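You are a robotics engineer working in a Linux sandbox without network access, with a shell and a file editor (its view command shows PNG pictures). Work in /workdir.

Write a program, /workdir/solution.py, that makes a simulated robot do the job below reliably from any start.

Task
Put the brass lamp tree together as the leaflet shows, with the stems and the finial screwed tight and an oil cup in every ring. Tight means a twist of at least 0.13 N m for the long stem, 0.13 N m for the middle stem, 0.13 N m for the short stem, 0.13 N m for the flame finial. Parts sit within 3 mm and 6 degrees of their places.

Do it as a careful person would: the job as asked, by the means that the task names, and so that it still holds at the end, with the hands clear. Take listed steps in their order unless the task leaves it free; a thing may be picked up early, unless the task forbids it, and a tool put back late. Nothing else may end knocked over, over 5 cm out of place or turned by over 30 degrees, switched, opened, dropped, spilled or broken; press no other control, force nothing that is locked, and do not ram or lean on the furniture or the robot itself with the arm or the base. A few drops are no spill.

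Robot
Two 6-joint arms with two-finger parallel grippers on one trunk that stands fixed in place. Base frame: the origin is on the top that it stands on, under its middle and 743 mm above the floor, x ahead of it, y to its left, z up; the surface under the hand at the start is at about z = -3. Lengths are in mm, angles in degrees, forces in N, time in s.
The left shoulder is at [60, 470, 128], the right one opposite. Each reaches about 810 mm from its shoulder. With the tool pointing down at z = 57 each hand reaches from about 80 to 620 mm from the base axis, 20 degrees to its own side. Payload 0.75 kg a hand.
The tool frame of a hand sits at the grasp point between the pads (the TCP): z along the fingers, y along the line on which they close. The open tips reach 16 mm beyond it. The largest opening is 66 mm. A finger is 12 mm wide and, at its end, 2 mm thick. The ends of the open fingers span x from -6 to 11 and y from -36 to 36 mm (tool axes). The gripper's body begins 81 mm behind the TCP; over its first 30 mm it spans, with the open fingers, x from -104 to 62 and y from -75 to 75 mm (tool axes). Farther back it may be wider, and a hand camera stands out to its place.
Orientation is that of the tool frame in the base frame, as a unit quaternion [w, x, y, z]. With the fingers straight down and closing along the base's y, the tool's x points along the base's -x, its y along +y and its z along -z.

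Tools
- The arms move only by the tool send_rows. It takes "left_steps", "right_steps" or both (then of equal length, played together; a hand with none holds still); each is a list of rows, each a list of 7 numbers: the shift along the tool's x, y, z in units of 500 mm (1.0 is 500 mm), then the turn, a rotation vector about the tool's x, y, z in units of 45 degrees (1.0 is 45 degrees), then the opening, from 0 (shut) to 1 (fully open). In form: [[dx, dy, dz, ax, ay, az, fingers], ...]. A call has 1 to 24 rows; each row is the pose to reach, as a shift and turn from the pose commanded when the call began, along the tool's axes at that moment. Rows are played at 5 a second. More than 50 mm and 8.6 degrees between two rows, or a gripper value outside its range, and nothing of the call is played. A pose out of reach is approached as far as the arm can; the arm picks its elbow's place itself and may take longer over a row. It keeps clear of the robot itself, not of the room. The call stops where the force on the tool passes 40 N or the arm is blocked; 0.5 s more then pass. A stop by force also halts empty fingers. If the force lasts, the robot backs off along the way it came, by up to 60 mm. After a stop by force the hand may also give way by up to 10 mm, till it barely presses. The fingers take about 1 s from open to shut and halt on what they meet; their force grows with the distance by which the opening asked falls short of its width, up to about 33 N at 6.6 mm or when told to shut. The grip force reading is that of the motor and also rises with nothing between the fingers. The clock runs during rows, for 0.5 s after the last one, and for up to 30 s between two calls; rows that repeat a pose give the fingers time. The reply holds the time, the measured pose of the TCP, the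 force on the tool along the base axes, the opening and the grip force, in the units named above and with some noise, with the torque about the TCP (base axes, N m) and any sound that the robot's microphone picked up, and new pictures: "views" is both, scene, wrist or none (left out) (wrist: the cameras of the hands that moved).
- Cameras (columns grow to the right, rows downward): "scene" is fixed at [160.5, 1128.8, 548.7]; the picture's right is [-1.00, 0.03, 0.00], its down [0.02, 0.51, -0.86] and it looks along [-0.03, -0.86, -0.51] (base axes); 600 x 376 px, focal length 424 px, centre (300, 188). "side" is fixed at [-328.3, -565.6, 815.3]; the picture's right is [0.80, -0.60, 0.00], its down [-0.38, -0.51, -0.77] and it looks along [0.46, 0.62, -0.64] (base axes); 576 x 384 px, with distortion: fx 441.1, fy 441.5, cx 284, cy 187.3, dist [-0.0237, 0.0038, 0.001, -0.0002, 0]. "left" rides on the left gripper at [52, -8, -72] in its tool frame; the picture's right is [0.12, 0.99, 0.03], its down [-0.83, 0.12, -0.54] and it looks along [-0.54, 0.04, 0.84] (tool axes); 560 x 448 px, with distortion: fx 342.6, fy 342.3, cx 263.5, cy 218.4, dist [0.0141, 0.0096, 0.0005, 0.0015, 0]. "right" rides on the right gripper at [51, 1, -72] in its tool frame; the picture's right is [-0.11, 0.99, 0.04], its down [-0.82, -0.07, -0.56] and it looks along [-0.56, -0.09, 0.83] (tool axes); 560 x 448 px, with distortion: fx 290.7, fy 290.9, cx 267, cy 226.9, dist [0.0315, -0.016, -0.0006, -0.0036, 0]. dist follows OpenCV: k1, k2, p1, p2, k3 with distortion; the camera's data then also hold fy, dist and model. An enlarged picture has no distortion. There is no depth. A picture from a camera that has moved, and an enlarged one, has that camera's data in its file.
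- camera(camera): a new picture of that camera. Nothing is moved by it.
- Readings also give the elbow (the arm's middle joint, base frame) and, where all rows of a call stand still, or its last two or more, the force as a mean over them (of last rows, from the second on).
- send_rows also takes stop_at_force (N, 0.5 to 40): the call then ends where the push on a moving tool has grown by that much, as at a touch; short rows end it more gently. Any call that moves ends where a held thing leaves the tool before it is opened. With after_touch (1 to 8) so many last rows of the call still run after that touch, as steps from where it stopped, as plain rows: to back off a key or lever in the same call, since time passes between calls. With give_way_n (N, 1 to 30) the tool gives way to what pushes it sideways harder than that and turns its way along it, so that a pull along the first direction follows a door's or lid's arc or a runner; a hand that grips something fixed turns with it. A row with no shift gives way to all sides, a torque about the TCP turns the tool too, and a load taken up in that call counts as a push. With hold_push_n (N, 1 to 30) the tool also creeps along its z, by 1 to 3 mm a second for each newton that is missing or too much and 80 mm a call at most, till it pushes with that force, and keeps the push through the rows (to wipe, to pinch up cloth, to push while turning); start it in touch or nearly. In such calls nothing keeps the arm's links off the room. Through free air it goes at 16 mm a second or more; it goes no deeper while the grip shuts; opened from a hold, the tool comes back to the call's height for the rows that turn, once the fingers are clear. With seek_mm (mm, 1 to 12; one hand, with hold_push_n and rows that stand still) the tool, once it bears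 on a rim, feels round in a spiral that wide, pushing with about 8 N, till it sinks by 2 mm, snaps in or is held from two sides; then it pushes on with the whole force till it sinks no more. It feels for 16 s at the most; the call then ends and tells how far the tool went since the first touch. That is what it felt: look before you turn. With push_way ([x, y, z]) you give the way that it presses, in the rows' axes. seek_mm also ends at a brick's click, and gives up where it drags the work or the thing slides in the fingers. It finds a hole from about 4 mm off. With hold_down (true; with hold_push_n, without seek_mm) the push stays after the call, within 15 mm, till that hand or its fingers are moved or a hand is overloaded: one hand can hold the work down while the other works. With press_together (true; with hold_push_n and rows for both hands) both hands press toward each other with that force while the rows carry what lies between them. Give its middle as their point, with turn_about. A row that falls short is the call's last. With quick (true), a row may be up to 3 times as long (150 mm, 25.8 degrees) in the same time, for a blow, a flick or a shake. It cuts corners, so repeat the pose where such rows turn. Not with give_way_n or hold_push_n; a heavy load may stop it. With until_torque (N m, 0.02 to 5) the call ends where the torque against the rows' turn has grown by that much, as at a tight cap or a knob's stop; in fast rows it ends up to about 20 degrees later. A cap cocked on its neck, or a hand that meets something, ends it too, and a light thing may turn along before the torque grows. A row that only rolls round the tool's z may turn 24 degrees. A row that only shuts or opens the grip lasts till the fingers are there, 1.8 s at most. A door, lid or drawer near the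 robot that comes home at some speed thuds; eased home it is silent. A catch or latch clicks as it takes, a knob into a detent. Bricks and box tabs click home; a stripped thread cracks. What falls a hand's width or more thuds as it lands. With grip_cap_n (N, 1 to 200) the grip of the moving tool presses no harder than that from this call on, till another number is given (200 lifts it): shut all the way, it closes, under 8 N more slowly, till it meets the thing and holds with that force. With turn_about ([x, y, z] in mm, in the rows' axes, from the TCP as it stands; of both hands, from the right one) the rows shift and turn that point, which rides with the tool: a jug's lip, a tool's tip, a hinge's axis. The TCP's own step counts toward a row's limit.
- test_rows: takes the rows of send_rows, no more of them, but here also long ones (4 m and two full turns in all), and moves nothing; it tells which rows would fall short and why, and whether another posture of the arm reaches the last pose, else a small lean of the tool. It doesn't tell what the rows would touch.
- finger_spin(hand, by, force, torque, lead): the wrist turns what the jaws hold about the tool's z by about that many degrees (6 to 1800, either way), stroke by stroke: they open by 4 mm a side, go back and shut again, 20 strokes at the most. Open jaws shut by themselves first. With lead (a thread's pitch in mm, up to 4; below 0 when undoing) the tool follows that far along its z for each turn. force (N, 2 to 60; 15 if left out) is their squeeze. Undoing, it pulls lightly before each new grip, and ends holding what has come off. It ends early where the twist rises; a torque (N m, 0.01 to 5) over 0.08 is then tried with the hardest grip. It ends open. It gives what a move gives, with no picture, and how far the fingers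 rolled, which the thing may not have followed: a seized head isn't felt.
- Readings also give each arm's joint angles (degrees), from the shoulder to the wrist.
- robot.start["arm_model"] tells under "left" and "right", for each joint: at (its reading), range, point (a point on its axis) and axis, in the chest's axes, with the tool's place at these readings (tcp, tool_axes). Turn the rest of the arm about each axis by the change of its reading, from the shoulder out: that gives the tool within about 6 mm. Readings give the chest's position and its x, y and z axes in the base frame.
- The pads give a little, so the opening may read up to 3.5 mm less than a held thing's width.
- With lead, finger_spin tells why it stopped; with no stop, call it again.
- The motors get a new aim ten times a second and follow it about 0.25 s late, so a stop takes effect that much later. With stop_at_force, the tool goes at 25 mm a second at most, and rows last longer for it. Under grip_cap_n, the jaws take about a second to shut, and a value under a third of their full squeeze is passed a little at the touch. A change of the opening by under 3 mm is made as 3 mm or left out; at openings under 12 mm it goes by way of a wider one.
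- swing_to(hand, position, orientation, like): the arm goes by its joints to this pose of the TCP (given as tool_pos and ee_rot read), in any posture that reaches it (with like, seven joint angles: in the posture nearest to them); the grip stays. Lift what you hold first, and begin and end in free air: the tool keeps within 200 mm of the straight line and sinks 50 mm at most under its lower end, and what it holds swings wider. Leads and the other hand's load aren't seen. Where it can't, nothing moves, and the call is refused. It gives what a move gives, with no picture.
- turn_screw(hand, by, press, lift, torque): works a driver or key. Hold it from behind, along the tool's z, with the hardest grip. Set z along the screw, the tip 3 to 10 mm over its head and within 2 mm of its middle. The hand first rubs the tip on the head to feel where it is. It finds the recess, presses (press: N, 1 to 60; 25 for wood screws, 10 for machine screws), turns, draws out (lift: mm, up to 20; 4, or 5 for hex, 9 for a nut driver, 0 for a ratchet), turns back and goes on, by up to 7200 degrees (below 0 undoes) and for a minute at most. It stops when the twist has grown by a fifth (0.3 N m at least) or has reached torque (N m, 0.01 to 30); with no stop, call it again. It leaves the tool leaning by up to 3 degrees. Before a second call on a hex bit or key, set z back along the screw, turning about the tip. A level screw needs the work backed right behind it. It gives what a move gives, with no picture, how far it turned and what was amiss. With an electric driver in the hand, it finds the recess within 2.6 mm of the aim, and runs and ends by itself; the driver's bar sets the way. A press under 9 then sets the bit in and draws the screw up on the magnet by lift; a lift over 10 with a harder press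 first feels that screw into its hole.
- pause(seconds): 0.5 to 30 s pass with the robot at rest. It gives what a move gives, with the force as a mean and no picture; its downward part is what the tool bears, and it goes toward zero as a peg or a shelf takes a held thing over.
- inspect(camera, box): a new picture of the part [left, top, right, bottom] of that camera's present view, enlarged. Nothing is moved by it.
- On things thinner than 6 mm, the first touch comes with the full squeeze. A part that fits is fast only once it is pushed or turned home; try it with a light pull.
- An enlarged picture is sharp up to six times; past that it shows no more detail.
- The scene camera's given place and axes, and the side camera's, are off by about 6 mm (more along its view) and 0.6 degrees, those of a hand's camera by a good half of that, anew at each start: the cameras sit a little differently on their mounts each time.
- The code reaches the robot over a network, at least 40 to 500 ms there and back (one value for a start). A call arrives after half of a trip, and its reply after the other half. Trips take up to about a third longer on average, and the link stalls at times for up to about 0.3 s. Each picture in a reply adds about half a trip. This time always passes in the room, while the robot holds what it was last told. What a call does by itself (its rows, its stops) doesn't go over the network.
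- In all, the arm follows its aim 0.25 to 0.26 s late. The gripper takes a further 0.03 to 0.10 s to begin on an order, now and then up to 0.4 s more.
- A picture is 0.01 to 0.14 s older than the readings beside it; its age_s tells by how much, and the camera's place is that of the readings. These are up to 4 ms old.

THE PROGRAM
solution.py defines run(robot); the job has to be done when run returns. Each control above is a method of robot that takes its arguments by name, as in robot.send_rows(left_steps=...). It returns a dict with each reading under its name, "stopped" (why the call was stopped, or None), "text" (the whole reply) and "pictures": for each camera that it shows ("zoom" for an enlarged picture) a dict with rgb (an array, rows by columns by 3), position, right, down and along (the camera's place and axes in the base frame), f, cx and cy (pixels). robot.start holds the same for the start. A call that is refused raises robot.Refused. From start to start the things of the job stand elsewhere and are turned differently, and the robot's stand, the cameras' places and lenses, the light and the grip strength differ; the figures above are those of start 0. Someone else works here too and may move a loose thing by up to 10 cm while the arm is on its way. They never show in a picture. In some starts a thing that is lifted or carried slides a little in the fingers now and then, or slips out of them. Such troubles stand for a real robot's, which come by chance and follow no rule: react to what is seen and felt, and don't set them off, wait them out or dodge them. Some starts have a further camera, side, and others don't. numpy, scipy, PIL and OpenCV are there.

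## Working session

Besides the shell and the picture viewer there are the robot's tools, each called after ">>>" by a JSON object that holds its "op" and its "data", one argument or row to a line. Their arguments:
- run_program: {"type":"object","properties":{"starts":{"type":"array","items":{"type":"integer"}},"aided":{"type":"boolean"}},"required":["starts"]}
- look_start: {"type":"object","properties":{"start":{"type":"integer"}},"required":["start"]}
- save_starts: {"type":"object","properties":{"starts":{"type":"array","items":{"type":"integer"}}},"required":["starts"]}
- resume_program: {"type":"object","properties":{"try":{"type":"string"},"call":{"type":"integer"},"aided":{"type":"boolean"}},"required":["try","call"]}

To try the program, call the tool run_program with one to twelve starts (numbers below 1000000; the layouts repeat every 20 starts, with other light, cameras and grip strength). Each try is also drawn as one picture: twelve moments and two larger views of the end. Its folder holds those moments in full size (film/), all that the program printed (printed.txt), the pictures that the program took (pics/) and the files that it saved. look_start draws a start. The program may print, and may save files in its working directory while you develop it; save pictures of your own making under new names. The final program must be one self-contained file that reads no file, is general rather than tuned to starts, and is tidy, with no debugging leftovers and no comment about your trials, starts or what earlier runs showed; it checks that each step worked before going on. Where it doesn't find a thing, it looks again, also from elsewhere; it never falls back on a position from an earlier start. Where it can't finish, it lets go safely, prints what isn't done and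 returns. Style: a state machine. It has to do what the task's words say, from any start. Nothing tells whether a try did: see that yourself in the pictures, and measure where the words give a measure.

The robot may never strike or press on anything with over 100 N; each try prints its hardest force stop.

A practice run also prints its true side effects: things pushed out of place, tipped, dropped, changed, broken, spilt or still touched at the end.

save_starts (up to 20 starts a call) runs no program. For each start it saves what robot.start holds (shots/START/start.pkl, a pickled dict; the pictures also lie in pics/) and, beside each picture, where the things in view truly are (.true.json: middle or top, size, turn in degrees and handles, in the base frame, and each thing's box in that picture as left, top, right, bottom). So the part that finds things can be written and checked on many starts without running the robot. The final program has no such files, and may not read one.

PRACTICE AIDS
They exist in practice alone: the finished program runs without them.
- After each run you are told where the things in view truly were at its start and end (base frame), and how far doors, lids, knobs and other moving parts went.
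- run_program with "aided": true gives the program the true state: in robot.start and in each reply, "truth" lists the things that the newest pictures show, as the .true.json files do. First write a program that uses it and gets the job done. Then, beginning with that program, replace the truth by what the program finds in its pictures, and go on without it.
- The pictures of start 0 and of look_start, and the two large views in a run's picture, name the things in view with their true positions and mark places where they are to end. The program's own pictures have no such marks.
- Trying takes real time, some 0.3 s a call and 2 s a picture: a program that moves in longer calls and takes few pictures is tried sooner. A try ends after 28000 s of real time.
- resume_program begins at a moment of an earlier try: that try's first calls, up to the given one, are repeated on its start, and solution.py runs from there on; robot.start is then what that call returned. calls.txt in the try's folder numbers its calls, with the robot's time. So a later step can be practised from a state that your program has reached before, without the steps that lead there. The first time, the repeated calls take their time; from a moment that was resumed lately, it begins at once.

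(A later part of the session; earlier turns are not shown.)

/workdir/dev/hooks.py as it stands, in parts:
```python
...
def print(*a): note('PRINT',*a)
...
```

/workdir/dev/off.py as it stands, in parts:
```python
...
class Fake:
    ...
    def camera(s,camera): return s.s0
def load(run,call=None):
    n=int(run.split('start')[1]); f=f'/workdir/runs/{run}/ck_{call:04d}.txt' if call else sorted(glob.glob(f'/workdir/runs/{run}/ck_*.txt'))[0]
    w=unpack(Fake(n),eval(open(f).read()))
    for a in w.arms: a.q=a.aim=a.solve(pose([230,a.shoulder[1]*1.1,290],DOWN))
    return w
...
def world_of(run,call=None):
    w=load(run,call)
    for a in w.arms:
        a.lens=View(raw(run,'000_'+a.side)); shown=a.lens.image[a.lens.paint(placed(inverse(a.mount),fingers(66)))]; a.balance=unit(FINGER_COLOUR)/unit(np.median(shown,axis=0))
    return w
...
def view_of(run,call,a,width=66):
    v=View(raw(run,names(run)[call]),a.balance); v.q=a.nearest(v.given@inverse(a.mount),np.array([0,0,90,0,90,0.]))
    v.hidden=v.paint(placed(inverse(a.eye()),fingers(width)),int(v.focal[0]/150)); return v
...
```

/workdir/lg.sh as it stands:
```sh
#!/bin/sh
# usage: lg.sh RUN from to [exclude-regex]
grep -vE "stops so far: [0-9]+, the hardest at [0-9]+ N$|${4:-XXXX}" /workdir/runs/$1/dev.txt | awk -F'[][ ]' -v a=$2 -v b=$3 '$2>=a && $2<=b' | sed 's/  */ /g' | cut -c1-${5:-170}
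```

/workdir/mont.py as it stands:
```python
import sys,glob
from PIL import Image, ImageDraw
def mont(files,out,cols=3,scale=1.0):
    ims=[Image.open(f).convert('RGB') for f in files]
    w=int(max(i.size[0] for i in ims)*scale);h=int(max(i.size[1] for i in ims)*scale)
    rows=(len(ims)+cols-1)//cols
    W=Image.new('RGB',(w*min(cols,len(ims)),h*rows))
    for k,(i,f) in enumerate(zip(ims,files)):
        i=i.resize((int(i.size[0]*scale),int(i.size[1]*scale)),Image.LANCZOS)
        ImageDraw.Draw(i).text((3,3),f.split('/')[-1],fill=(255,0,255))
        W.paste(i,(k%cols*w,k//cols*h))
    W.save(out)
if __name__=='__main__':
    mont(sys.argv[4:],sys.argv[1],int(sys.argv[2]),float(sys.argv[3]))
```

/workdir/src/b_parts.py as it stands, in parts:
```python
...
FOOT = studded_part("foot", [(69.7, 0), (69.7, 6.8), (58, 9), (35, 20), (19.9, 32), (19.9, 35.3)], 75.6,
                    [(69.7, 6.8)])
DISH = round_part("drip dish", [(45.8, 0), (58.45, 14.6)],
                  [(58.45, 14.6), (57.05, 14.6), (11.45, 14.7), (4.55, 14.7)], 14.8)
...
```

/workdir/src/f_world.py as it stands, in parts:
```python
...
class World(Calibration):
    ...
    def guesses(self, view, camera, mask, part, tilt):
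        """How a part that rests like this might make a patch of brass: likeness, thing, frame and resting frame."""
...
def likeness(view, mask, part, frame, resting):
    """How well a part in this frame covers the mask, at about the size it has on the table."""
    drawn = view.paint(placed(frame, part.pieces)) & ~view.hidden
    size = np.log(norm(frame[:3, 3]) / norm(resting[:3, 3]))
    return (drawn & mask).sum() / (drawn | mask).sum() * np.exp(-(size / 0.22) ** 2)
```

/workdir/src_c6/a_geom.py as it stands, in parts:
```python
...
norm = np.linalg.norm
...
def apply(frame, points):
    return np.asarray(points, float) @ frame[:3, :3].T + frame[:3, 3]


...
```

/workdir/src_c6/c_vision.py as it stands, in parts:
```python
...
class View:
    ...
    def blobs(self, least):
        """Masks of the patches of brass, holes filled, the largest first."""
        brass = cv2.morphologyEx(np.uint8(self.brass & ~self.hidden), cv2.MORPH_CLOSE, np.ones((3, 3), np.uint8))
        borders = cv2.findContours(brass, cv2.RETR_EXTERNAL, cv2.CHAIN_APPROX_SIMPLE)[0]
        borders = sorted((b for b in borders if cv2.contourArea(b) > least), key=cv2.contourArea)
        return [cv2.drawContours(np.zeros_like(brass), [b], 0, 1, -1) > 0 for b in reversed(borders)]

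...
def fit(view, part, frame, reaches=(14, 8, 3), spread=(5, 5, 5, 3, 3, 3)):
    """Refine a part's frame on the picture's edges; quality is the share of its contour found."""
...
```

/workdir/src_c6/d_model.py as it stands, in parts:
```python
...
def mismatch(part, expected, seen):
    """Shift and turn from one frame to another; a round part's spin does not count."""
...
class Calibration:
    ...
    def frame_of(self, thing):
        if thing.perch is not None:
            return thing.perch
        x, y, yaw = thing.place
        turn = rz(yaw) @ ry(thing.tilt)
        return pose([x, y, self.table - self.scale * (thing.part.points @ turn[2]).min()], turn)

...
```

```bash
cd /workdir && ./lg.sh 031_start122 0 118 'move |match' 200 | head -70; ls runs/031_start122 | head -30
```

```text
[0 t0] STATE survey
[6 t9] identify drip dish 0 [267.6 10.1 -2.3] 0.61 0.80
[7 t9] identify foot 0 [264.6 206.7 73.7] 0.14 0.31
[8 t9] identify large cup 0 [382.9 52.4 -39.9] 0.94 0.97
[9 t9] identify short stem 96.80 [139.4 57.9 250.3] 0.90 0.94
[10 t9] identify collar 0 [431. -86.1 -56.5] 0.92 0.93
[11 t9] identify small cup 0 [308.4 441.5 87.2] 0.96 0.99
[14 t15] identify foot 0 [274.4 -1.6 56.5] 0.96 0.98
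[15 t15] identify large cup 0 [385.4 27.3 84.1] 0.95 0.97
[16 t15] identify short stem 96.80 [145. 54.5 249.5] 0.89 0.92
[19 t20] identify foot 0 [263.6 -16.2 -13.8] 0.95 0.97
[20 t20] identify large cup 0 [399.1 30.3 -6.9] 0.91 0.93
[24 t29] identify foot 0 [267.5 195.1 -86.1] 0.10 0.23
[25 t29] identify foot 0 [278. -4.2 -69.1] 0.92 0.93
[26 t29] identify short stem 96.80 [149.7 55.4 251.1] 0.91 0.93
[29 t34] identify foot 0 [262.9 205.9 83.9] 0.14 0.29
[30 t34] identify foot 0 [342.3 683. 9.1] 0.11 0.17
[31 t34] identify small cup 0 [235.9 470.8 85.7] 0.93 0.96
[32 t34] identify small cup 0 [306.8 436.6 12.7] 0.92 0.95
[35 t41] identify foot 0 [408.7 691.1 -14.6] 0.17 0.26
[36 t41] identify foot 0 [274.5 206.9 80.2] 0.13 0.28
[39 t44] identify foot 0 [277.3 232.6 85.4] 0.05 0.15
[41 t44] identify small cup 0 [232.5 466.2 31.2] 0.76 0.79
[42 t44] identify small cup 0 [302.9 432.1 49. ] 0.79 0.82
[45 t50] identify large cross 0 [284.5 284.4 44.3] 0.92 0.95
[46 t50] identify small cup 0 [237.5 465.6 -76.7] 0.95 0.98
[47 t50] identify small cup 0 [308.1 432.2 -60.7] 0.93 0.96
[50 t54] identify small cup 0 [239.2 464.5 -58.3] 0.96 0.98
[51 t54] identify small cup 0 [310.3 431. -49.5] 0.93 0.95
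[55 t61] identify drip dish 0 [289.7 -31.1 14.2] 0.61 0.80
[56 t61] identify small cross 0 [ 272.5 -181.3 -31.4] 0.84 0.89
[57 t61] identify large cup 0 [391.4 40.5 57.5] 0.92 0.94
[58 t61] identify large cup 0 [ 380.5 -195. -26.1] 0.91 0.94
[59 t61] identify middle stem 94.70 [ 387.7 -265.4 13.6] 0.77 0.86
[60 t61] identify large cup 0 [ 420.1 -419. -65.4] 0.88 0.90
[61 t61] identify finial 85.60 [ 353.7 -389.2 256.5] 0.85 0.89
[64 t68] identify drip dish 0 [286.8 12.1 -58.3] 0.61 0.82
[65 t68] identify long stem 93.70 [ 208.9 -356. -17.1] 0.77 0.81
[66 t68] identify large cup 0 [ 380.2 -188.9 -6.5] 0.77 0.81
[67 t68] identify middle stem 94.70 [ 394.2 -270.1 16.7] 0.64 0.67
[68 t68] identify large cup 0 [ 214.1 -460.1 50.7] 0.92 0.94
[69 t68] identify small cup 0 [ 468.1 -504.8 -89. ] 0.91 0.95
[70 t68] identify small cup 0 [ 286.7 -478.7 61.8] 0.90 0.95
[74 t80] identify small cross 0 [ 263.5 -178.6 -29.1] 0.91 0.95
[75 t80] identify short stem 96.80 [149.1 52.3 251.1] 0.86 0.90
[78 t86] identify long stem 93.70 [ 216. -387.5 -18.8] 0.82 0.86
[79 t86] identify crown dish 0 [ 159.1 -320. -47.1] 0.86 0.87
[80 t86] identify large cup 0 [ 217.6 -461.9 -80.1] 0.93 0.95
[84 t96] identify long stem 93.70 [ 214.3 -389.2 -18.7] 0.76 0.79
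[85 t96] identify large cup 52.59 [ 278.3 -208.2 70. ] 0.09 0.38
[88 t101] identify drip dish 0 [ 678.1 -434.6 -12.8] 0.29 0.61
[89 t101] identify drip dish 0 [ 500.6 -649.9 86.8] 0.23 0.37
[90 t101] identify large cup 0 [ 381.3 -194. -63. ] 0.90 0.93
[91 t101] identify large cup 0 [ 381.9 -194. -63.4] 0.81 0.84
[94 t105] identify drip dish 0 [ 497.3 -624.3 -31.7] 0.30 0.60
[95 t105] identify large cup 0 [ 211.7 -455.3 -20.4] 0.68 0.69
[96 t105] identify small cup 0 [ 287. -472.5 -24.6] 0.76 0.78
[99 t111] identify drip dish 0 [ 544.5 -617.4 -0.6] 0.25 0.35
[100 t111] identify large cup 0 [ 218.2 -453.1 58. ] 0.82 0.83
[101 t111] identify large cup 0 [ 216.9 -455.2 86.3] 0.93 0.96
[104 t114] identify foot 0 [ 127.8 -754.1 0.1] 0.02 0.13
[105 t114] identify drip dish 0 [ 540.3 -611. 48.2] 0.15 0.34
[106 t114] identify crown dish 0 [ 160.2 -322.7 10.6] 0.90 0.92
[107 t114] identify small cup 0 [ 477.2 -495.5 26. ] 0.90 0.95
[107 t114] STATE search
[111 t123] identify drip dish 0 [275.4 -14.5 -2.1] 0.64 0.84
[112 t123] identify long stem 93.70 [251.6 105.6 29.9] 0.11 0.20
[112 t123] STATE choose_site
[118 t131] CHECKPOINT site
[118 t131] SITE [204.2 -50.1] table -5.01 scale 97.93 [-0.3 0. -0.6 -0.9 -2.1 -1.1] [-2.2 -0.3 -0.3 3.7 1. -3.6]
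calls.txt
ck_0118.txt
ck_0135.txt
ck_0150.txt
ck_0170.txt
ck_0187.txt
dev.txt
film
film.png
i0006.jpg
i0007.jpg
i0008.jpg
i0009.jpg
i0010.jpg
i0011.jpg
i0014.jpg
i0015.jpg
i0016.jpg
i0019.jpg
i0020.jpg
i0024.jpg
i0025.jpg
i0026.jpg
i0029.jpg
i0030.jpg
i0031.jpg
i0032.jpg
i0035.jpg
i0036.jpg
i0039.jpg
```

```bash
cd /workdir && ls runs/031_start122/pics | head -8; python3 mont.py /tmp/a.png 3 0.6 runs/031_start122/i0006.jpg runs/031_start122/i0111.jpg runs/031_start122/i0007.jpg runs/031_start122/i0036.jpg runs/031_start122/i0045.jpg runs/031_start122/i0112.jpg; python3 mont.py /tmp/b.png 2 1.2 runs/031_start122/pics/000_scene.* runs/031_start122/pics/000_side.* 2>&1 | tail -1
```

```text
000_left.json
000_left.png
000_right.json
000_right.png
000_scene.json
000_scene.png
000_side.json
000_side.png
PIL.UnidentifiedImageError: cannot identify image file 'runs/031_start122/pics/000_scene.json'
```

View /tmp/a.png

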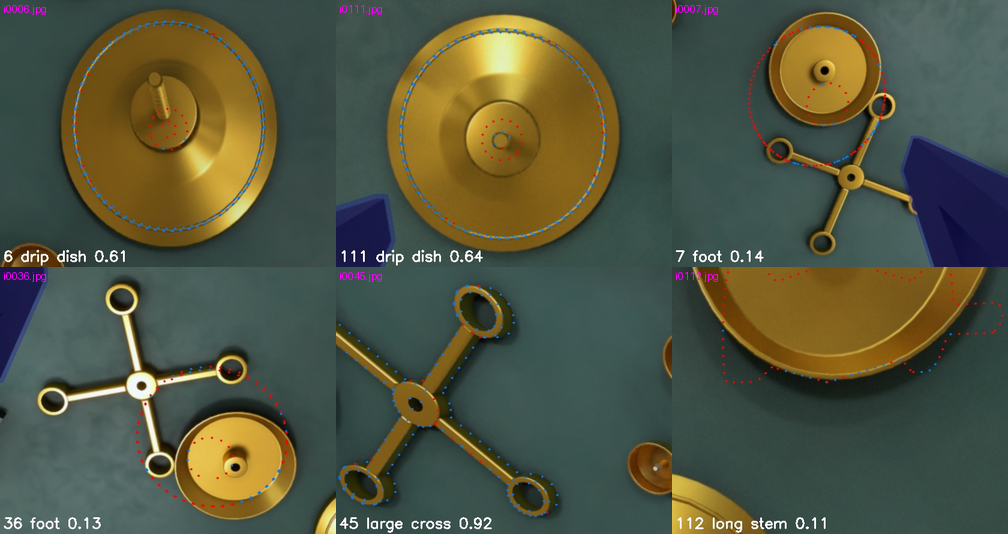

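```bash
cd /workdir && ./lg.sh 031_start137 755 1056 'identify|match|move |hunt' 210 | head -90
```

```text
[762 t1255] in hand [-0.1 -0.2 29.6] axis [ 0. -0. -57.3] w 23.30
[765 t1264] in hand [-0. -0.2 29.6] axis [ 0.1 -0.1 -57.3] w 23.30
[770 t1272] PRESS middle stem rise 13.7 [-0.4 0.1 13.4] -> [-0.3 0.2 6. ] F [-2.5, 4.5, 3.5]
[774 t1283] CAUGHT False
[775 t1286] TEXT send_rows stopped in row 8 (left hand): the held thing left the tool; the commanded pose is now the measured one
[775 t1286] PRINT Trouble: the left arm was stopped: stopped in row 8 (left hand): the held thing left the tool; the commanded pose is now the measured one
[775 t1286] STATE recover
[777 t1290] TEXT send_rows stopped in row 9 (left hand): the held thing left the tool; the commanded pose is now the measured one
[777 t1290] PRINT Trouble: the left arm was stopped: stopped in row 9 (left hand): the held thing left the tool; the commanded pose is now the measured one
[777 t1290] STATE recover
[781 t1296] STATE inspect
[788 t1301] HEADINGS 88.33 4 cups 
[788 t1301] STATE search
[886 t1484] PICK left middle stem 0 [237. 121.8 103. ] cost 4.02 leans 0 0 to [236.5 121.2 118.3] FINAL
[897 t1506] TEXT send_rows stopped in row 6 (left hand): the held thing left the tool; the commanded pose is now the measured one
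[897 t1506] PRINT Trouble: the left arm was stopped: stopped in row 6 (left hand): the held thing left the tool; the commanded pose is now the measured one
[897 t1506] STATE recover
[901 t1513] STATE inspect
[908 t1516] HEADINGS 88.32 4 cups 
[908 t1516] STATE search
[948 t1579] PICK left middle stem 0 [236.8 121.8 111. ] cost 4.16 leans 0 0 to [236.7 121.6 118.3] FINAL
[954 t1594] TEXT send_rows stopped in row 6 (left hand): the held thing left the tool; the commanded pose is now the measured one
[954 t1594] PRINT Trouble: the left arm was stopped: stopped in row 6 (left hand): the held thing left the tool; the commanded pose is now the measured one
[954 t1594] STATE recover
[958 t1601] STATE inspect
[966 t1611] HEADINGS 88.44 4 cups 
[966 t1611] STATE search
[1044 t1736] PICK left middle stem 0 [237.1 122. 97.3] cost 4.46 leans 1 0 to [236.7 122.7 118.3] FINAL
[1050 t1750] TEXT send_rows stopped in row 7 (left hand): the held thing left the tool; the commanded pose is now the measured one
[1050 t1750] PRINT Trouble: the left arm was stopped: stopped in row 7 (left hand): the held thing left the tool; the commanded pose is now the measured one
[1050 t1750] STATE finish
[1056 t1764] PRINT Not done: middle stem not on, small cross not on, small cup not on, small cup not on, small cup not on, small cup not on, short stem not on, crown dish not on, finial not on
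[1056 t1764] END real 1683.00 cpu 151.04
```

```bash
cd /workdir && ./lg.sh 031_start137 765 781 'identify|hunt' 200 | head -50; grep -h "CAUGHT" runs/03[01]*/dev.txt runs/029*/dev.txt | awk '{print $3,$4}' | sort | uniq -c; grep -n "CAUGHT" -B6 dev/hooks.py | head -30
```

```text
[765 t1264] match left middle stem 0.85 at [262.7 139. 160. ] off [-0.3 0. 0.4 0. 0.1 -0. ]
[765 t1264] in hand [-0. -0.2 29.6] axis [ 0.1 -0.1 -57.3] w 23.30
[766 t1264] match left large cross 0.84 at [237.1 123. 109. ] off [-0.8 -1.5 -0.2 -2.4 1.6 -1.1]
[767 t1264] match left large cross 0.69 at [236.5 121.7 109. ] off [ 0. -0.2 -0.1 -3.8 -1.6 -0.6]
[768 t1266] move l 3 [236.2 122. 210.1] err [-0.5 0.5 0.5] dq [ 0.03 -0.12 0.07 -0.12 0.08 0.04] F [-3.2, 8.8, -4.1] w 23.30
[769 t1269] move l 2 [236.2 122. 186.8] err [-0.4 0. -0.3] dq [-0.04 0.01 0.04 -0. 0.01 -0.13] F [0.5, -1.1, 2.0] w 23.30
[770 t1272] move l 1 [236.5 120.7 174.8] err [-0.1 0.4 4.3] dq [ 0.03 -0.55 -0.1 -0.02 0.11 0.02] F [-2.5, 4.5, 3.5] w 23.30
[770 t1272] PRESS middle stem rise 13.7 [-0.4 0.1 13.4] -> [-0.3 0.2 6. ] F [-2.5, 4.5, 3.5]
[773 t1280] move l 1 [236.6 121.2 185.2] err [-0.6 1. -3.2] dq [-0.07 0.11 0.47 0.1 -0.19 0.56] F [-2.5, 5.3, -16.9] w 23.70
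[774 t1283] move l 1 [236.6 121.2 177.2] err [-0.5 1. 4.7] dq [-0.04 -0.28 -0.53 0.08 0.88 0.58] F [-2.5, 4.3, 7.2] w 23.30
[774 t1283] CAUGHT False
[775 t1286] TEXT send_rows stopped in row 8 (left hand): the held thing left the tool; the commanded pose is now the measured one
[775 t1286] PRINT Trouble: the left arm was stopped: stopped in row 8 (left hand): the held thing left the tool; the commanded pose is now the measured one
[775 t1286] STATE recover
[777 t1290] TEXT send_rows stopped in row 9 (left hand): the held thing left the tool; the commanded pose is now the measured one
[777 t1290] PRINT Trouble: the left arm was stopped: stopped in row 9 (left hand): the held thing left the tool; the commanded pose is now the measured one
[777 t1290] STATE recover
[780 t1295] move l 4 [237.5 118.4 275.5] err [-1.1 2.1 -0.3] dq [-0.06 -0.35 0.55 0.12 0.04 -0.08] F [-4.2, 10.4, -7.4] w 15.90
[781 t1296] STATE inspect
      2 CAUGHT False
     86 CAUGHT True
111-    return r
112-@hook(Hand,'regrip')
113-def _(f,s,*a):
114-    r=f(s,*a); note('REGRIP h',float(r),'w',s.arm.width); return r
115-@hook(Hand,'catch_thread')
116-def _(f,s,*a):
117:    r=f(s,*a); note('CAUGHT',r); return r
```

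```bash
cd /workdir && cat > dev/ct.py <<'E'
import sys,glob,re,numpy as np
for run in sys.argv[1:]:
  for f in sorted(glob.glob(f'/workdir/runs/{run}*/dev.txt')):
    L=open(f).read().splitlines(); L=[l for l in L if 'stops so far' not in l]
    out=[]
    for i,l in enumerate(L):
        if 'CAUGHT' in l:
            g=lambda s:[float(x) for x in re.findall(r'-?\d+\.?\d*',s)]
            up=L[i-2]; pr=L[i-3]
            e=g(up.split('err')[1].split('dq')[0])[2]; F=g(up.split(' F ')[1])[2]
            h=g(pr.split('->')[1])[2]; Fp=g(pr.split(' F ')[1])[2]
            out.append(f"{pr.split('PRESS ')[1][:3]} {8+e:.1f}/{F:.0f} h{h:.0f}/{Fp:.0f}{'' if 'True' in l else ' NO'}")
    print(f.split('/')[-2][:3],f.split('/')[-2][-3:],' | '.join(out))
E
python3 dev/ct.py 030 031; grep -l "CAUGHT False" runs/0[23]*/dev.txt
```

```text
030 120 
030 121 lon -0.1/-21 h8/4 | mid 0.7/-25 h6/1 | sho 0.1/-15 h6/4
030 122 lon 0.0/-24 h9/7 | mid -0.1/-16 h6/-0 | sho 0.1/-31 h8/6
030 124 lon 0.5/-22 h4/2 | mid 0.3/-25 h5/5 | sho 0.1/-11 h4/-1 | fin 0.0/-18 h8/-1
030 126 lon 0.4/-25 h4/-2 | mid 0.0/-15 h4/0 | sho 0.1/-17 h5/0
030 127 lon 0.0/-23 h6/2 | mid 0.6/-29 h4/-3
030 128 lon 0.8/-21 h6/-2 | mid 0.3/-24 h7/0 | sho 0.0/-18 h5/-1
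030 129 lon 0.9/-22 h6/1 | mid 0.4/-25 h6/2 | sho 0.2/-27 h5/1 | fin 0.1/-19 h9/1
030 130 
030 131 lon 0.3/-19 h5/3 | mid 1.0/-21 h3/-0 | sho 0.8/-26 h4/-0
030 132 lon 0.4/-21 h4/-0 | mid 0.8/-23 h4/-1 | sho 0.4/-26 h6/2
030 133 lon 0.0/-24 h5/1 | mid 0.8/-25 h5/-2 | sho 0.1/-18 h6/-2 | fin 0.0/-21 h9/1
031 120 lon 0.0/-21 h4/0 | mid -0.1/-17 h4/1
031 121 
031 122 
031 124 lon 0.2/-21 h3/2 | mid 0.9/-26 h4/1 | sho 0.1/-16 h5/-1 | fin 0.0/-19 h8/2
031 126 
031 130 lon 0.4/-23 h5/0 | mid 0.1/-20 h5/0 | sho 0.2/-17 h5/-4 | fin -0.1/-17 h6/-2
031 131 lon 0.7/-19 h4/5 | mid 0.4/-21 h3/0 | sho 0.1/-24 h5/3 | fin 0.4/-27 h7/1
031 132 lon 0.9/-22 h4/-1 | mid 0.0/-22 h3/-0 | sho 0.5/-26 h5/-1 | fin -0.1/-16 h7/3
031 134 lon 0.5/-22 h6/4
031 135 lon 0.2/-23 h5/6
031 137 lon 0.7/-19 h4/3 | mid 4.8/-17 h6/4 NO
031 139 lon 0.1/-20 h6/4 | mid 0.9/-24 h5/-1 | sho 0.2/-13 h4/-2 | fin 0.1/-19 h8/4
runs/029_start110/dev.txt
runs/031_start137/dev.txt
```

```bash
cd /workdir && grep -E "^ *(769|77[0-7])\b" runs/031_start137/calls.txt | cut -c1-260; grep -B8 -A10 "CAUGHT False" runs/029_start110/dev.txt | grep -v "stops so far" | cut -c1-170; ./lg.sh 031_start137 700 765 'identify|hunt' 200 | tail -22; ls runs/031_start137/ | grep -E "m07[4-8]"
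```

```text
769 1268.6 s send_rows
770 1271.5 s send_rows
771 1274.6 s send_rows
772 1277.7 s send_rows
773 1280.5 s send_rows
774 1283.3 s send_rows
775 1285.5 s send_rows
776 1286.8 s send_rows
777 1289.6 s send_rows
[187 t277]   move r 1 [ 323.3 -126.4  139.6] err [-0.3  0.4  0.4] dq [-0.   -0.09  0.04  0.16 -0.09  0.19] F [-1.3, -1.6, -4.6] w 28.40
[188 t278]   move r 1 [ 323.2 -126.5  140.1] err [-0.3  0.5  0. ] dq [ 0.    0.    0.    0.15 -0.06 -0.03] F [-1.4, -0.3, -4.5] w 28.40
[189 t280]   move r 1 [ 323.2 -126.5  140.1] err [-0.3  0.5  0. ] dq [ 0.    0.    0.    0.15 -0.06 -0.03] F [1.7, 3.4, -4.0] w 28.40
[190 t281]   move r 1 [ 323.2 -126.5  140.1] err [ 0.7 -0.1 -0.1] dq [-0.    0.04 -0.05 -0.18 -0.03  0.03] F [2.1, 4.0, -0.9] w 28.40
[191 t284]   move r 1 [ 324.8 -125.5  127.2] err [-1.1 -0.1  1.4] dq [ 0.21 -0.21  0.05 -0.23  0.14  0.24] F [-6.9, -9.2, -1.7] w 28.40
[191 t284] PRESS long stem rise 14.6 [ 0.9 -0.3 15.4] -> [-0.  -0.7  3.9] F [-6.9, -9.2, -1.7]
[194 t293]   move r 1 [ 323.8 -125.9  137. ] err [-0.2 -1.1 -6.2] dq [ 0.16  0.32  0.73 -0.5  -0.67  0.22] F [-2.8, -5.7, -19.6] w 28.60
[195 t296]   move r 1 [ 323.8 -125.9  128. ] err [ 0.  -1.1  2.7] dq [ 0.08 -0.05 -0.45 -0.38  0.85  0.18] F [2.4, 3.1, 9.6] w 28.40
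[195 t296] CAUGHT False
[196 t298] TEXT send_rows stopped in row 8 (right hand): the held thing left the tool; the commanded pose is now the measured one
[196 t298] PRINT Trouble: the right arm was stopped: stopped in row 8 (right hand): the held thing left the tool; the commanded pose is now the measured one
[196 t298] STATE recover
[198 t302] TEXT send_rows stopped in row 6 (right hand): the held thing left the tool; the commanded pose is now the measured one
[198 t302] PRINT Trouble: the right arm was stopped: stopped in row 6 (right hand): the held thing left the tool; the commanded pose is now the measured one
[198 t302] STATE recover
[201 t307]   move r 4 [ 323.8 -126.   228.3] err [ -1.    0.3 -10.1] dq [ 0.12  0.73  0.88  0.03 -0.31 -0.11] F [-7.0, -10.3, -7.1] w 15.90
[202 t309] STATE inspect
[204 t319]   move r 1 [ 332.7 -118.1  210.8] err [ 0.8 -0.2  1.3] dq [-0.16  0.24 -0.62  0.13  0.61  0.24] F [6.6, 9.5, 1.6] w 65.90
[206 t319] match right collar 0.39 at [ 323.9 -126.    40.7] off [ 0.3  0.   1.8  0.8 -0.8  0. ]
[743 t1215] match right middle stem 0.93 at [ 216.4 -123.5 50.9] off [ 0. 0.4 -0.1 -0.6 -0.3 -0.1]
[743 t1215] in hand [ 3.8 -0.1 11.2] axis [ 39.9 0.1 -41.1] w 26.60
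[745 t1222] move r 1 [148.1 -26.7 63.1] err [ 1.1 -1. -0.2] dq [-0.18 -0.15 0.3 0.12 -0.18 -0.32] F [-4.6, -8.4, -0.3] w 26.60
[746 t1222] match right middle stem 0.79 at [141.2 -20.9 32.3] off [-0.1 -0.1 -0.4 -0.2 -0.2 -0. ]
[746 t1222] in hand [ 3.6 -0.1 11.5] axis [ 40.1 0.1 -41. ] w 26.60
[747 t1224] move r 3 [148.2 -26.8 30.5] err [0.3 0.9 1.7] dq [ 0.04 -0.07 -0.34 -0.32 0.24 0.44] F [1.4, 1.4, 2.3] w 26.60
[748 t1227] move r 1 [148.2 -26.8 21.5] err [0.5 1.2 1.3] dq [ 0.04 -0.07 -0.26 -0.17 0.02 0.12] F [-0.3, -0.6, 5.1] w 26.60
[750 t1230] move r 4 [175.4 -48.2 58.6] err [-0.3 1.5 1.7] dq [ 0.1 -0.17 -0.02 0.32 -0.19 -0.06] F [1.1, 1.9, -6.5] w 42.90
[752 t1232] match right middle stem 0.78 at [140.6 -18.8 -7.5] off [ 0. -0.4 -0. 0.1 0. -0. ]
[753 t1237] move r 1 [ 230. -517. 290.] err [0.9 0.4 1. ] dq [ 0.27 0.05 -0.22 -0.06 -0.06 0.41] F [4.9, 0.7, 2.9] w 65.90
[753 t1237] PICK left middle stem 0 [140.7 -19.2 140.1] cost 8.51 leans 0 0 to [237.1 123. 118.3] FINAL
[755 t1244] move l 2 [140.7 -19.2 95.8] err [-1.6 2.4 -2.4] dq [-0.19 -0.13 0.69 0.12 -0.14 0.13] F [-2.0, 11.5, 0.1] w 65.90
[756 t1244] match left middle stem 0.90 at [140.7 -19.2 -7.5] off [-0.1 1.8 -0.4 -0.1 -0.2 0. ]
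[757 t1247] move l 3 [140.6 -17.5 61.7] err [ 0.5 -0.6 -1.9] dq [ 0.11 0.14 0.13 -0.17 -0.43 -0.2 ] F [0.3, -3.9, 3.0] w 40.00
[758 t1249] move l 1 [140.6 -17.5 45.7] err [ 0.4 -0.7 1.9] dq [-0.02 0.04 -0.45 0.14 0.46 0.02] F [0.0, -1.4, 3.4] w 40.00
[759 t1251] move l 1 [140.6 -17.5 45.7] err [-0.2 0. 0.9] dq [-0.05 0.02 -0.22 0.07 0.34 0.09] F [2.1, -15.2, -2.1] w 40.00
[761 t1255] move l 3 [140.3 -17.6 91.6] err [-0. 1.7 -3.7] dq [ 0.12 0.14 0.5 -0.22 -0.21 0.14] F [0.0, -0.7, -7.0] w 23.30
[762 t1255] match left middle stem 0.86 at [140.3 -15.4 33.7] off [-0.4 -0.1 -0.3 0. -0.2 -0. ]
[762 t1255] in hand [-0.1 -0.2 29.6] axis [ 0. -0. -57.3] w 23.30
[764 t1264] move l 2 [261.7 139.8 215.1] err [ 0.6 -0.3 -0.3] dq [ 0.12 -0.33 0.49 -0.13 -0.79 0.25] F [6.0, -11.1, 1.8] w 23.30
[765 t1264] match left middle stem 0.85 at [262.7 139. 160. ] off [-0.3 0. 0.4 0. 0.1 -0. ]
[765 t1264] in hand [-0. -0.2 29.6] axis [ 0.1 -0.1 -57.3] w 23.30
m0743.jpg
m0746.jpg
m0752.jpg
m0756.jpg
m0762.jpg
m0765.jpg
m0766.jpg
m0767.jpg
m0784.jpg
m0785.jpg
m0786.jpg
m0787.jpg
m0788.jpg
```

```bash
cd /workdir && ./lg.sh 031_start134 120 520 'identify|match|move |hunt|in hand|STATE (search|recover|choose_site)|CHECK|TEXT' 190 | head -50; ./lg.sh 031_start134 940 1011 'identify|hunt' 190 | head -40
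```

```text
[124 t192] INJECT drip dish d 75.74 [274. 212.2 96.8]
[126 t196] PRINT Trouble: injected drop
[276 t525] PRINT Trouble: the right arm did not get where it was sent
[420 t827] SITE [279.9 135.8] table 0.32 scale 96.50 [-0.2 -0.5 0.6 0.4 0.8 -0.6] [ 0.3 0.5 -0.5 -1.2 2.1 3.3]
[422 t830] PICK left drip dish 0 [270.6 220.7 30.5] cost 3.03 leans 0 0 to [279.9 135.8 34.4] FINAL
[429 t844] PRINT Trouble: the left arm was stopped: stopped in row 5 (left hand): the force on the tool passed its limit at 40 N (the readings are from after the stop); the commanded pose is
[450 t885] PRINT Trouble: the left arm did not get where it was sent
[488 t970] SITE [279.8 135.7] table 0.40 scale 96.50 [-0.2 -0.5 0.6 0.4 0.8 -0.6] [ 0.3 0.5 -0.5 -1.2 2.2 3.3]
[490 t976] PICK left drip dish 0 [270.6 220.9 30.5] cost 7.86 leans 0 0 to [279.8 135.7 34.5] FINAL
[501 t994] SLID drip dish [ 1. -1. -3.1 -0.2 -9.6 -0.1]
[513 t1016] PRESS drip dish rise 42.9 [-0. 0.5 44.3] -> [ 0.5 0.7 28.7] F [0.1, 0.3, 3.6]
[517 t1025] STATE check
[518 t1025] PICK left collar 0 [317.9 -29.9 71.4] cost 7.25 leans 10 10 to [279.8 135.7 48.7] FINAL
[940 t1778] move l 1 [276.7 216.6 156.8] err [ 0. -0.1 0.6] dq [-0.02 -0.11 0. 0.03 -0.05 -0.25] F [-4.1, 4.2, 1.4] w 42.10
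[940 t1778] PRESS large cup rise 10.9 [ 0.1 0.3 11. ] -> [-0.1 0.4 -3.4] F [-4.1, 4.2, 1.4]
[942 t1783] move l 4 [277.5 214.6 207.4] err [-0.6 0.4 -2.1] dq [ 0.1 0.12 0.27 -0.23 -0.06 -0.11] F [-0.1, 0.9, -5.8] w 58.00
[943 t1784] STATE check
[944 t1784] match left large cup 0.94 at [276.5 221.8 132.9] off [ 0.1 -0.3 -0.5 0. 0.3 -0. ]
[944 t1784] CHECKPOINT ON 9 large cup
[945 t1797] move l 1 [230. 517. 290.] err [1.5 0.6 0.5] dq [ 0.3 0.07 -0.13 -0.22 -0.33 0.52] F [6.3, -0.2, 6.1] w 66.00
[945 t1797] PICK right middle stem 94.70 [ -12.4 -332.7 -13.1] cost 156.28 leans 19 10 to [ 280. -280. 18.1] 
[947 t1805] move r 1 [ 4.1 -320.1 73.1] err [-0.3 1. 0.8] dq [-0.26 -0.12 -0.15 0.2 -0.01 -0.17] F [1.2, 1.2, 4.1] w 65.80
[948 t1805] match right middle stem 0.73 at [ -12.4 -332.7 18.1] off [ 1. -0.5 -0.3 -0. -0.3 0.3]
[949 t1807] TEXT send_rows right hand out of reach, approached as far as the arm can: row 5 (row 5: the arm would meet the robot's body; short by 9.0 mm and 0.0 degrees)
[949 t1807] move r 3 [ 8.8 -330.6 40.8] err [-2.6 5.1 14.6] dq [-0.06 -1.34 -2.42 0.27 3.78 0.01] F [0.2, 1.4, 3.6] w 45.80
[950 t1809] move r 2 [ 8.8 -330.6 40.8] err [-0.4 0.8 1.8] dq [ 0.18 -0.41 -0.16 -0.13 0.24 -0.06] F [-0.7, 1.9, 4.7] w 45.50
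[951 t1810] TEXT send_rows right hand out of reach, approached as far as the arm can: row 2 (row 2: the arm would meet the robot's body; short by 3.0 mm and 1.0 degrees)
[951 t1810] move r 2 [ 10.6 -335.4 25.6] err [-2.2 5.6 16.9] dq [ 0.19 -2.29 -2.4 -0.12 4.35 -0.07] F [0.0, 1.5, 4.7] w 45.50
[952 t1812] TEXT send_rows right hand out of reach, approached as far as the arm can: row 2 (row 2: the arm would meet the robot's body; short by 4.0 mm and 0.0 degrees)
[952 t1812] move r 2 [ 10.6 -335.4 25.6] err [-2.2 5.6 16.9] dq [ 0.19 -2.29 -2.4 -0.12 4.35 -0.07] F [-1.3, 1.9, 5.3] w 45.50
[953 t1813] TEXT send_rows right hand out of reach, approached as far as the arm can: row 2 (row 2: the arm would meet the robot's body; short by 5.0 mm and 0.0 degrees)
[953 t1813] move r 2 [ 10.6 -335.4 25.6] err [-2.2 5.6 16.9] dq [ 0.19 -2.29 -2.4 -0.12 4.35 -0.07] F [-0.4, 1.5, 4.7] w 45.50
[954 t1814] TEXT send_rows right hand out of reach, approached as far as the arm can: row 2 (row 2: the arm would meet the robot's body; short by 4.0 mm and 0.0 degrees)
[954 t1814] move r 2 [ 10.6 -335.4 25.6] err [-2.2 5.6 16.9] dq [ 0.19 -2.29 -2.4 -0.12 4.35 -0.07] F [0.1, 2.1, 3.7] w 45.50
[955 t1816] PRINT Trouble: the fingers missed the middle stem
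[955 t1816] STATE recover
[957 t1820] move r 4 [ 2.7 -314.3 91.2] err [-1.2 -0. -1.3] dq [ 0.45 0.64 -0.16 -0.05 0.04 0.24] F [1.4, 0.2, -5.7] w 16.10
[958 t1822] STATE search
[959 t1827] move r 1 [ 29.3 -289.7 207.9] err [-0.2 0.2 -0.5] dq [ 0.03 -0.13 0.15 0.02 -0.29 -0.33] F [-0.5, 0.2, -5.4] w 66.00
[963 t1827] PICK right middle stem 94.70 [ -12.1 -336.7 -12. ] cost 190.28 leans 25 20 to [ 60. -140. 18.1] 
[964 t1842] move r 1 [ 0.7 -323.4 72.2] err [ 0.3 -0.5 0.9] dq [-0.22 -0.25 0.01 0.18 0.2 -0.08] F [0.0, 2.4, 3.6] w 66.00
[965 t1842] match right middle stem 0.85 at [ -12.1 -336.7 18.1] off [-0.7 0.8 -1.3 -0.1 -0.3 0.1]
[966 t1844] TEXT send_rows right hand out of reach, approached as far as the arm can: row 5 (row 5: the arm would meet the robot's body; short by 9.0 mm and 0.0 degrees)
[966 t1844] move r 3 [ 9.7 -333.5 40.4] err [-4.5 4.4 15.4] dq [ 0.4 -1.55 -2.43 0.4 3.97 -0. ] F [-1.9, 0.4, 3.7] w 46.00
[967 t1847] move r 2 [ 9.7 -333.5 40.4] err [-1.1 0.4 0.9] dq [ 0.04 -0.07 -0.2 0.21 0.19 -0.12] F [-2.3, 0.3, 4.1] w 46.00
[968 t1848] TEXT send_rows right hand out of reach, approached as far as the arm can: row 2 (row 2: the arm would meet the robot's body; short by 4.0 mm and 0.0 degrees)
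[968 t1848] move r 2 [ 14.3 -338.6 25.9] err [-4.8 5.8 14.8] dq [ 0.14 -1.48 -2.55 0.53 4.03 -0.45] F [-2.2, 0.1, 4.8] w 46.00
[969 t1849] TEXT send_rows right hand out of reach, approached as far as the arm can: row 2 (row 2: the arm would meet the robot's body; short by 6.0 mm and 0.0 degrees)
[969 t1849] move r 2 [ 14.3 -338.6 25.9] err [-4.8 5.8 14.8] dq [ 0.14 -1.48 -2.55 0.53 4.03 -0.45] F [-1.5, -0.3, 4.2] w 46.00
[970 t1850] TEXT send_rows right hand out of reach, approached as far as the arm can: row 2 (row 2: the arm would meet the robot's body; short by 6.0 mm and 0.0 degrees)
[970 t1850] move r 2 [ 14.3 -338.6 25.9] err [-4.8 5.8 14.8] dq [ 0.14 -1.48 -2.55 0.53 4.03 -0.45] F [-2.2, 0.3, 4.6] w 46.00
[971 t1852] TEXT send_rows right hand out of reach, approached as far as the arm can: row 2 (row 2: the arm would meet the robot's body; short by 5.0 mm and 0.0 degrees)
[971 t1852] move r 2 [ 14.3 -338.6 25.9] err [-4.8 5.8 14.8] dq [ 0.14 -1.48 -2.55 0.53 4.03 -0.45] F [-1.8, -0.2, 3.1] w 46.00
```

```bash
cd /workdir && grep -E "identify middle stem" runs/031_start134/dev.txt | awk '$NF>0.6' | cut -c1-100 | head -8; ls runs | grep -E "start([0-9]*[13579]4)$"; for r in $(ls runs | grep -E "start([0-9]*[13579]4)$"); do grep -E "PICK.*middle stem|identify middle" runs/$r/dev.txt | tail -2 | cut -c1-140; done; ./lg.sh 031_start134 971 1011 'identify|hunt|move |match' 150 | tail; ls shots | tr '\n' ' '
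```

```text
[79 t108] identify middle stem 94.70 [ -12.8 -335.8  -10.3] 0.71 0.76
[102 t145] identify middle stem 94.70 [ -11.4 -330.3  -17.9] 0.74 0.79
[218 t400] identify middle stem 94.70 [ -13.6 -332.4  -14.4] 0.82 0.85
[373 t709] identify middle stem 94.70 [ -13.2 -333.1  -13.2] 0.85 0.88
[963 t1827] identify middle stem 94.70 [ -10.4 -337.7  -11.2] 0.71 0.74
[978 t1865] identify middle stem 94.70 [  -9.6 -343.1   -9.4] 0.78 0.83
[981 t1878] identify middle stem 94.70 [  -9.2 -343.1   -9.4] 0.71 0.77
[984 t1890] identify middle stem 94.70 [  -9.8 -342.5  -10.2] 0.72 0.75
023_start14
024_start14
025_start14
026_start14
027_start14
029_start114
031_start134
[520 t727] PICK right middle stem 94.70 [ -35.7 -190.6  -22.3] cost 41.85 leans 40 55 to [ 80.  100.    1.2] 
[541 t772] PICK left middle stem 0 [ 77.9  99.5 120.4] cost 7.98 leans 0 0 to [280.  135.9 140.8] FINAL
[591 t864] PICK right middle stem 94.70 [  -1.3 -161.6  -28.4] cost 38.76 leans 50 45 to [180.   20.    0.1] 
[610 t904] PICK left middle stem 0 [180.4  22.1  39.8] cost 8.13 leans 0 0 to [279.5 140.5 139.3] FINAL
[1005 t1977] identify middle stem 94.70 [ -10.1 -342.5  -10.3] 0.74 0.77
[1010 t1991] identify middle stem 94.70 [ -10.4 -343.    -9.5] 0.72 0.75
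[987 t1903] STATE search
[990 t1916] STATE search
[993 t1927] STATE search
[996 t1940] STATE search
[999 t1954] STATE search
[1002 t1965] STATE search
[1005 t1977] STATE search
[1010 t1991] STATE finish
[1011 t1998] PRINT Not done: middle stem not on, small cross not on, small cup not on, small cup not on, small cup not on, small cup not on, short ste
[1011 t1998] END real 1740.38 cpu 209.66
0 1 10 11 12 13 14 15 16 17 18 19 2 3 4 5 6 7 8 9 
```

```bash
cd /workdir && cat dev/off.py dev/idt.py | cut -c1-220; sed -n 1,200p dev/hooks.py | grep -n "identify" -A8 | cut -c1-200 | head -30
```

```text
import sys,pickle,os,glob,re
sys.path.insert(0,'/workdir')
from solution import *
import solution as S
S.note=lambda *a:None
class Fake:
    def __init__(s,n): s.start=pickle.load(open(f'/workdir/shots/{n%20}/start.pkl','rb')); s.s0=s.start
    def pause(s,**k): return s.s0
    def camera(s,camera): return s.s0
def load(run,call=None):
    n=int(run.split('start')[1]); f=f'/workdir/runs/{run}/ck_{call:04d}.txt' if call else sorted(glob.glob(f'/workdir/runs/{run}/ck_*.txt'))[0]
    w=unpack(Fake(n),eval(open(f).read()))
    for a in w.arms: a.q=a.aim=a.solve(pose([230,a.shoulder[1]*1.1,290],DOWN))
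    return w
from builtins import print
import json
from PIL import Image
def raw(run,name):
    f=glob.glob(f'/workdir/runs/{run}/pics/{name}.json')[0]; p=json.load(open(f)); p['rgb']=np.array(Image.open(f[:-4]+'png').convert('RGB')); return p
def world_of(run,call=None):
    w=load(run,call)
    for a in w.arms:
        a.lens=View(raw(run,'000_'+a.side)); shown=a.lens.image[a.lens.paint(placed(inverse(a.mount),fingers(66)))]; a.balance=unit(FINGER_COLOUR)/unit(np.median(shown,axis=0))
    return w
import functools
@functools.cache
def names(run):
    P=sorted((os.path.basename(f)[:-5] for f in glob.glob(f'/workdir/runs/{run}/pics/*.json') if '/000_' not in f),key=lambda n:int(n.split('_')[0]))
    return dict(zip([int(l.split()[0]) for l in open(f'/workdir/runs/{run}/calls.txt') if 'camera' in l or 'inspect' in l],P))
def view_of(run,call,a,width=66):
    v=View(raw(run,names(run)[call]),a.balance); v.q=a.nearest(v.given@inverse(a.mount),np.array([0,0,90,0,90,0.]))
    v.hidden=v.paint(placed(inverse(a.eye()),fingers(width)),int(v.focal[0]/150)); return v
def lines(run): return [(int(re.match(r'\[(\d+)',l).group(1)),l.split('] ',1)[1].strip()) for l in open(f'/workdir/runs/{run}/dev.txt') if l[0]=='[']
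BY={p.name:p for p in KIT}
from off import *
os.chdir('/tmp')
def test(run,sel):
    w=world_of(run); side='l'; out=[]
    for n,l in lines(run):
        if l.startswith('move'): side=l[5]
        if l.startswith('identify') and sel(n,l):
            a=w.arms[side=='r']; v=view_of(run,n,a); ms=v.blobs(2000)
            if not ms: continue
            m=min(ms,key=lambda m:norm(pixels_of(m,3).mean(0)-v.size/2)); got=[]; B=S.best_of
            S.best_of=lambda r,k:(got.append(list(r)) if k==1 else 0,B(r,k))[1]; w.identify(v,a.camera(v),m); S.best_of=B
            best={}
            for s,t,_ in B(got[-1],9):
                if t: best.setdefault(t.part.name[0]+t.part.name[-2:]+'%d'%t.tilt,s)
            out.append('%d '%n+','.join('%s%s'%(k,('%.2f'%s)[1:]) for k,s in list(best.items())[:2]))
    print(run[-3:],' | '.join(out),flush=True)
for r in sys.argv[1:]: test(r,(lambda n,l:n>1010 and re.search(r'\[ *4\d\.',l)) if r=='028_start101' else lambda n,l:'cup 180' in l or 'cup 5' in l)
32:@hook(World,'identify')
33-def _(f,s,view,camera,mask):
34-    r=f(s,view,camera,mask)
35-    if r[1]:
36:        cv2.imwrite(f'i{_N[0]:04d}.jpg',overlay(view,r[1].part,r[2].frame,f'{_N[0]} {r[1].part.name} {r[0]:.2f}')); note('identify',r[1].part.name,r[1].tilt,r[1].place,float(r[0]),r[2].quality)
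37-    return r
38-@hook(World,'match')
39-def _(f,s,arm,part,frame,distance,*a,**k):
40-    view,m=f(s,arm,part,frame,distance,*a,**k)
41-    cv2.imwrite(f'm{_N[0]:04d}.jpg',overlay(view,part,m.frame,f'{_N[0]} {part.name} {m.quality:.2f}'))
42-    note('match',arm.side,part.name,m.quality,'at',frame[:3,3],'off',mismatch(part,frame,arm.camera(view)@stretched(m.frame,s.scale)))
43-    _REC.append((_N[0],part.name,s.to_camera(arm.camera(view),frame),m.frame,m.quality,distance,np.packbits(view.hidden)))
44-    return view,m
```

```bash
cd /workdir/dev && cat > id2.py <<'E'
from off import *
os.chdir('/tmp')
run='031_start122'; w=world_of(run)
for n,side in ((6,0),(55,1),(64,1),(111,1),(14,0)):
    a=w.arms[side]; v=view_of(run,n,a); m=v.blobs(2000)[0]; cam=a.camera(v)
    print(n,[(t.part.name,round(l,2)) for p in (FOOT,DISH) for l,t,_,_ in w.guesses(v,cam,m,p,0)],end=' ')
    for l,t,moved,frame in w.guesses(v,cam,m,FOOT,0):
        for R in ((30,18,12,8,3),(18,12,8,3),(45,30,18,12,8,3)):
            mt=fit(v,FOOT,moved,R,(20,20,20,5,5,5)); print('q %.2f l %.2f'%(mt.quality,likeness(v,m,FOOT,mt.frame,frame)),np.round(mismatch(FOOT,moved,mt.frame),0),end='; ')
    print()
E
python3 id2.py; cd ..; grep -h "identify drip dish\|identify foot" runs/0{29,30,31}*/dev.txt | awk '$(NF-1)>0.55{print $4,int($(NF-1)*20)/20}' | sort | uniq -c | tr '\n' ';'
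```

```text
6 [('foot', np.float64(0.99)), ('drip dish', np.float64(0.57))] q 0.85 l 0.56 [ -4. -35.  54.  -2.  -2.  -0.]; q 0.95 l 0.99 [-0. -1.  2. -0.  0.  0.]; q 0.85 l 0.56 [ -4. -35.  54.  -2.  -3.  -0.]; 
55 [('foot', np.float64(0.99)), ('drip dish', np.float64(0.61))] q 0.84 l 0.53 [  7. -29.  54.  -4.   0.   0.]; q 0.92 l 0.99 [ 0. -1.  2.  0.  0.  0.]; q 0.84 l 0.52 [  8. -31.  57.  -2.   2.   0.]; 
64 [('foot', np.float64(0.98)), ('drip dish', np.float64(0.61))] q 0.78 l 0.46 [-40. -20.  59.   0.   0.   0.]; q 0.93 l 0.99 [-2. -1.  3.  0. -0. -0.]; q 0.75 l 0.47 [-39. -19.  58.   0.   1.   0.]; 
111 [('foot', np.float64(0.99)), ('drip dish', np.float64(0.66))] q 0.86 l 0.53 [-2. -9. 42.  1.  4.  1.]; q 0.99 l 0.99 [-0.  0.  0. -0. -0. -0.]; q 0.87 l 0.53 [-1. -9. 42. -4.  2.  0.]; 
14 [('foot', np.float64(0.98)), ('drip dish', np.float64(0.51))] q 0.98 l 0.99 [ 2. -1.  3.  0.  0.  0.]; q 0.98 l 0.99 [ 2. -1.  3.  0.  0.  0.]; q 0.78 l 0.51 [ 42. -18.  61.   0.  -1.   0.]; 
     45 drip 0.55;     23 drip 0.6;      6 drip 0.75;     14 drip 0.8;     36 drip 0.85;     57 drip 0.9;     70 drip 0.95;      6 foot 0.55;      1 foot 0.6;      1 foot 0.65;      2 foot 0.7;      1 foot 0.75;      4 foot 0.8;     17 foot 0.85;     37 foot 0.9;     53 foot 0.95;
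```

```bash
cd /workdir/dev && cat sim.py | cut -c1-240; cat > nb.py <<'E'
from off import *
os.chdir('/tmp'); R=[]
for d in sorted(glob.glob('/workdir/runs/0[23]*')):
    run=os.path.basename(d)
    if int(run[:3])<26: continue
    try: w=load(run)
    except Exception as e: continue
    for t in w.things:
        m=apply(w.frame_of(t),t.part.middle*w.scale); R.append((round(min(norm(m[:2]-a.shoulder[:2]) for a in w.arms)),run[:3]+run[9:],t.part.name,round(t.tilt),np.round(m[:2]).tolist()))
print(len({r[1] for r in R}))
for r in sorted(R)[:14]: print(r)
E
python3 nb.py
```

```text
from off import *
import time
def sim(run,verbose=False):
    w=load(run); j=Job.__new__(Job); W=S.World; S.World=lambda r:w; j.__init__(None); S.World=W
    out=[]; t=time.time(); n=0
    def site():
        foot=next(t for t in w.things if t.part is FOOT); w.site=best_site(w,foot)
        if norm(w.site-foot.place[:2])<=1: w.things.remove(foot); w.lamp.append(Load(FOOT,w.frame_of(foot)))
    if not w.lamp: site()
    while n<45:
        st=j.choose()
        if st==j.clear_way: st=st()
        if st==j.finish: break
        m=j.move; n+=1
        if m.arm is None: out.append('NO MOVE '+w.to_go()[0].name); break
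        if verbose or m.cost>(40 if m.final else 75) or m.thing.part is not w.to_go()[0]: out.append('%s%s@%d,%d:%.0f%s'%('' if m.thing.part is w.to_go()[0] else 'aside%d '%len(w.lamp),m.thing.part.name,*m.thing.place[:2],m.cost,'F' if m.fi
        w.things.remove(m.thing)
        if m.final: w.lamp.append(Load(m.thing.part,m.target.copy())); j.tight.add(m.thing.part)
        else: w.things.append(thing_at(m.thing.part,m.target))
        if m.thing.part is FOOT: site()
    print(run[9:],w.site.round(),n,'moves %.0fs'%(time.time()-t),'; '.join(out),flush=True); return w
if __name__=='__main__':
    for r in sys.argv[1:]: sim(r)
44
(130, '028106', 'large cup', 0, [186.0, -502.0])
(130, '030126', 'large cup', 0, [186.0, -502.0])
(130, '031126', 'large cup', 0, [186.0, -502.0])
(138, '029114', 'middle stem', 95, [16.0, -339.0])
(139, '031134', 'middle stem', 95, [14.0, -339.0])
(145, '030124', 'finial', 86, [196.0, 421.0])
(145, '031124', 'finial', 86, [196.0, 421.0])
(146, '028104', 'finial', 84, [197.0, 422.0])
(146, '028106', 'small cup', 0, [55.0, -324.0])
(147, '030126', 'small cup', 0, [55.0, -323.0])
(147, '031126', 'small cup', 0, [56.0, -323.0])
(148, '028104', 'large cup', 0, [56.0, -322.0])
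(148, '028104', 'large cup', 0, [200.0, 519.0])
(148, '030124', 'large cup', 0, [56.0, -322.0])
```

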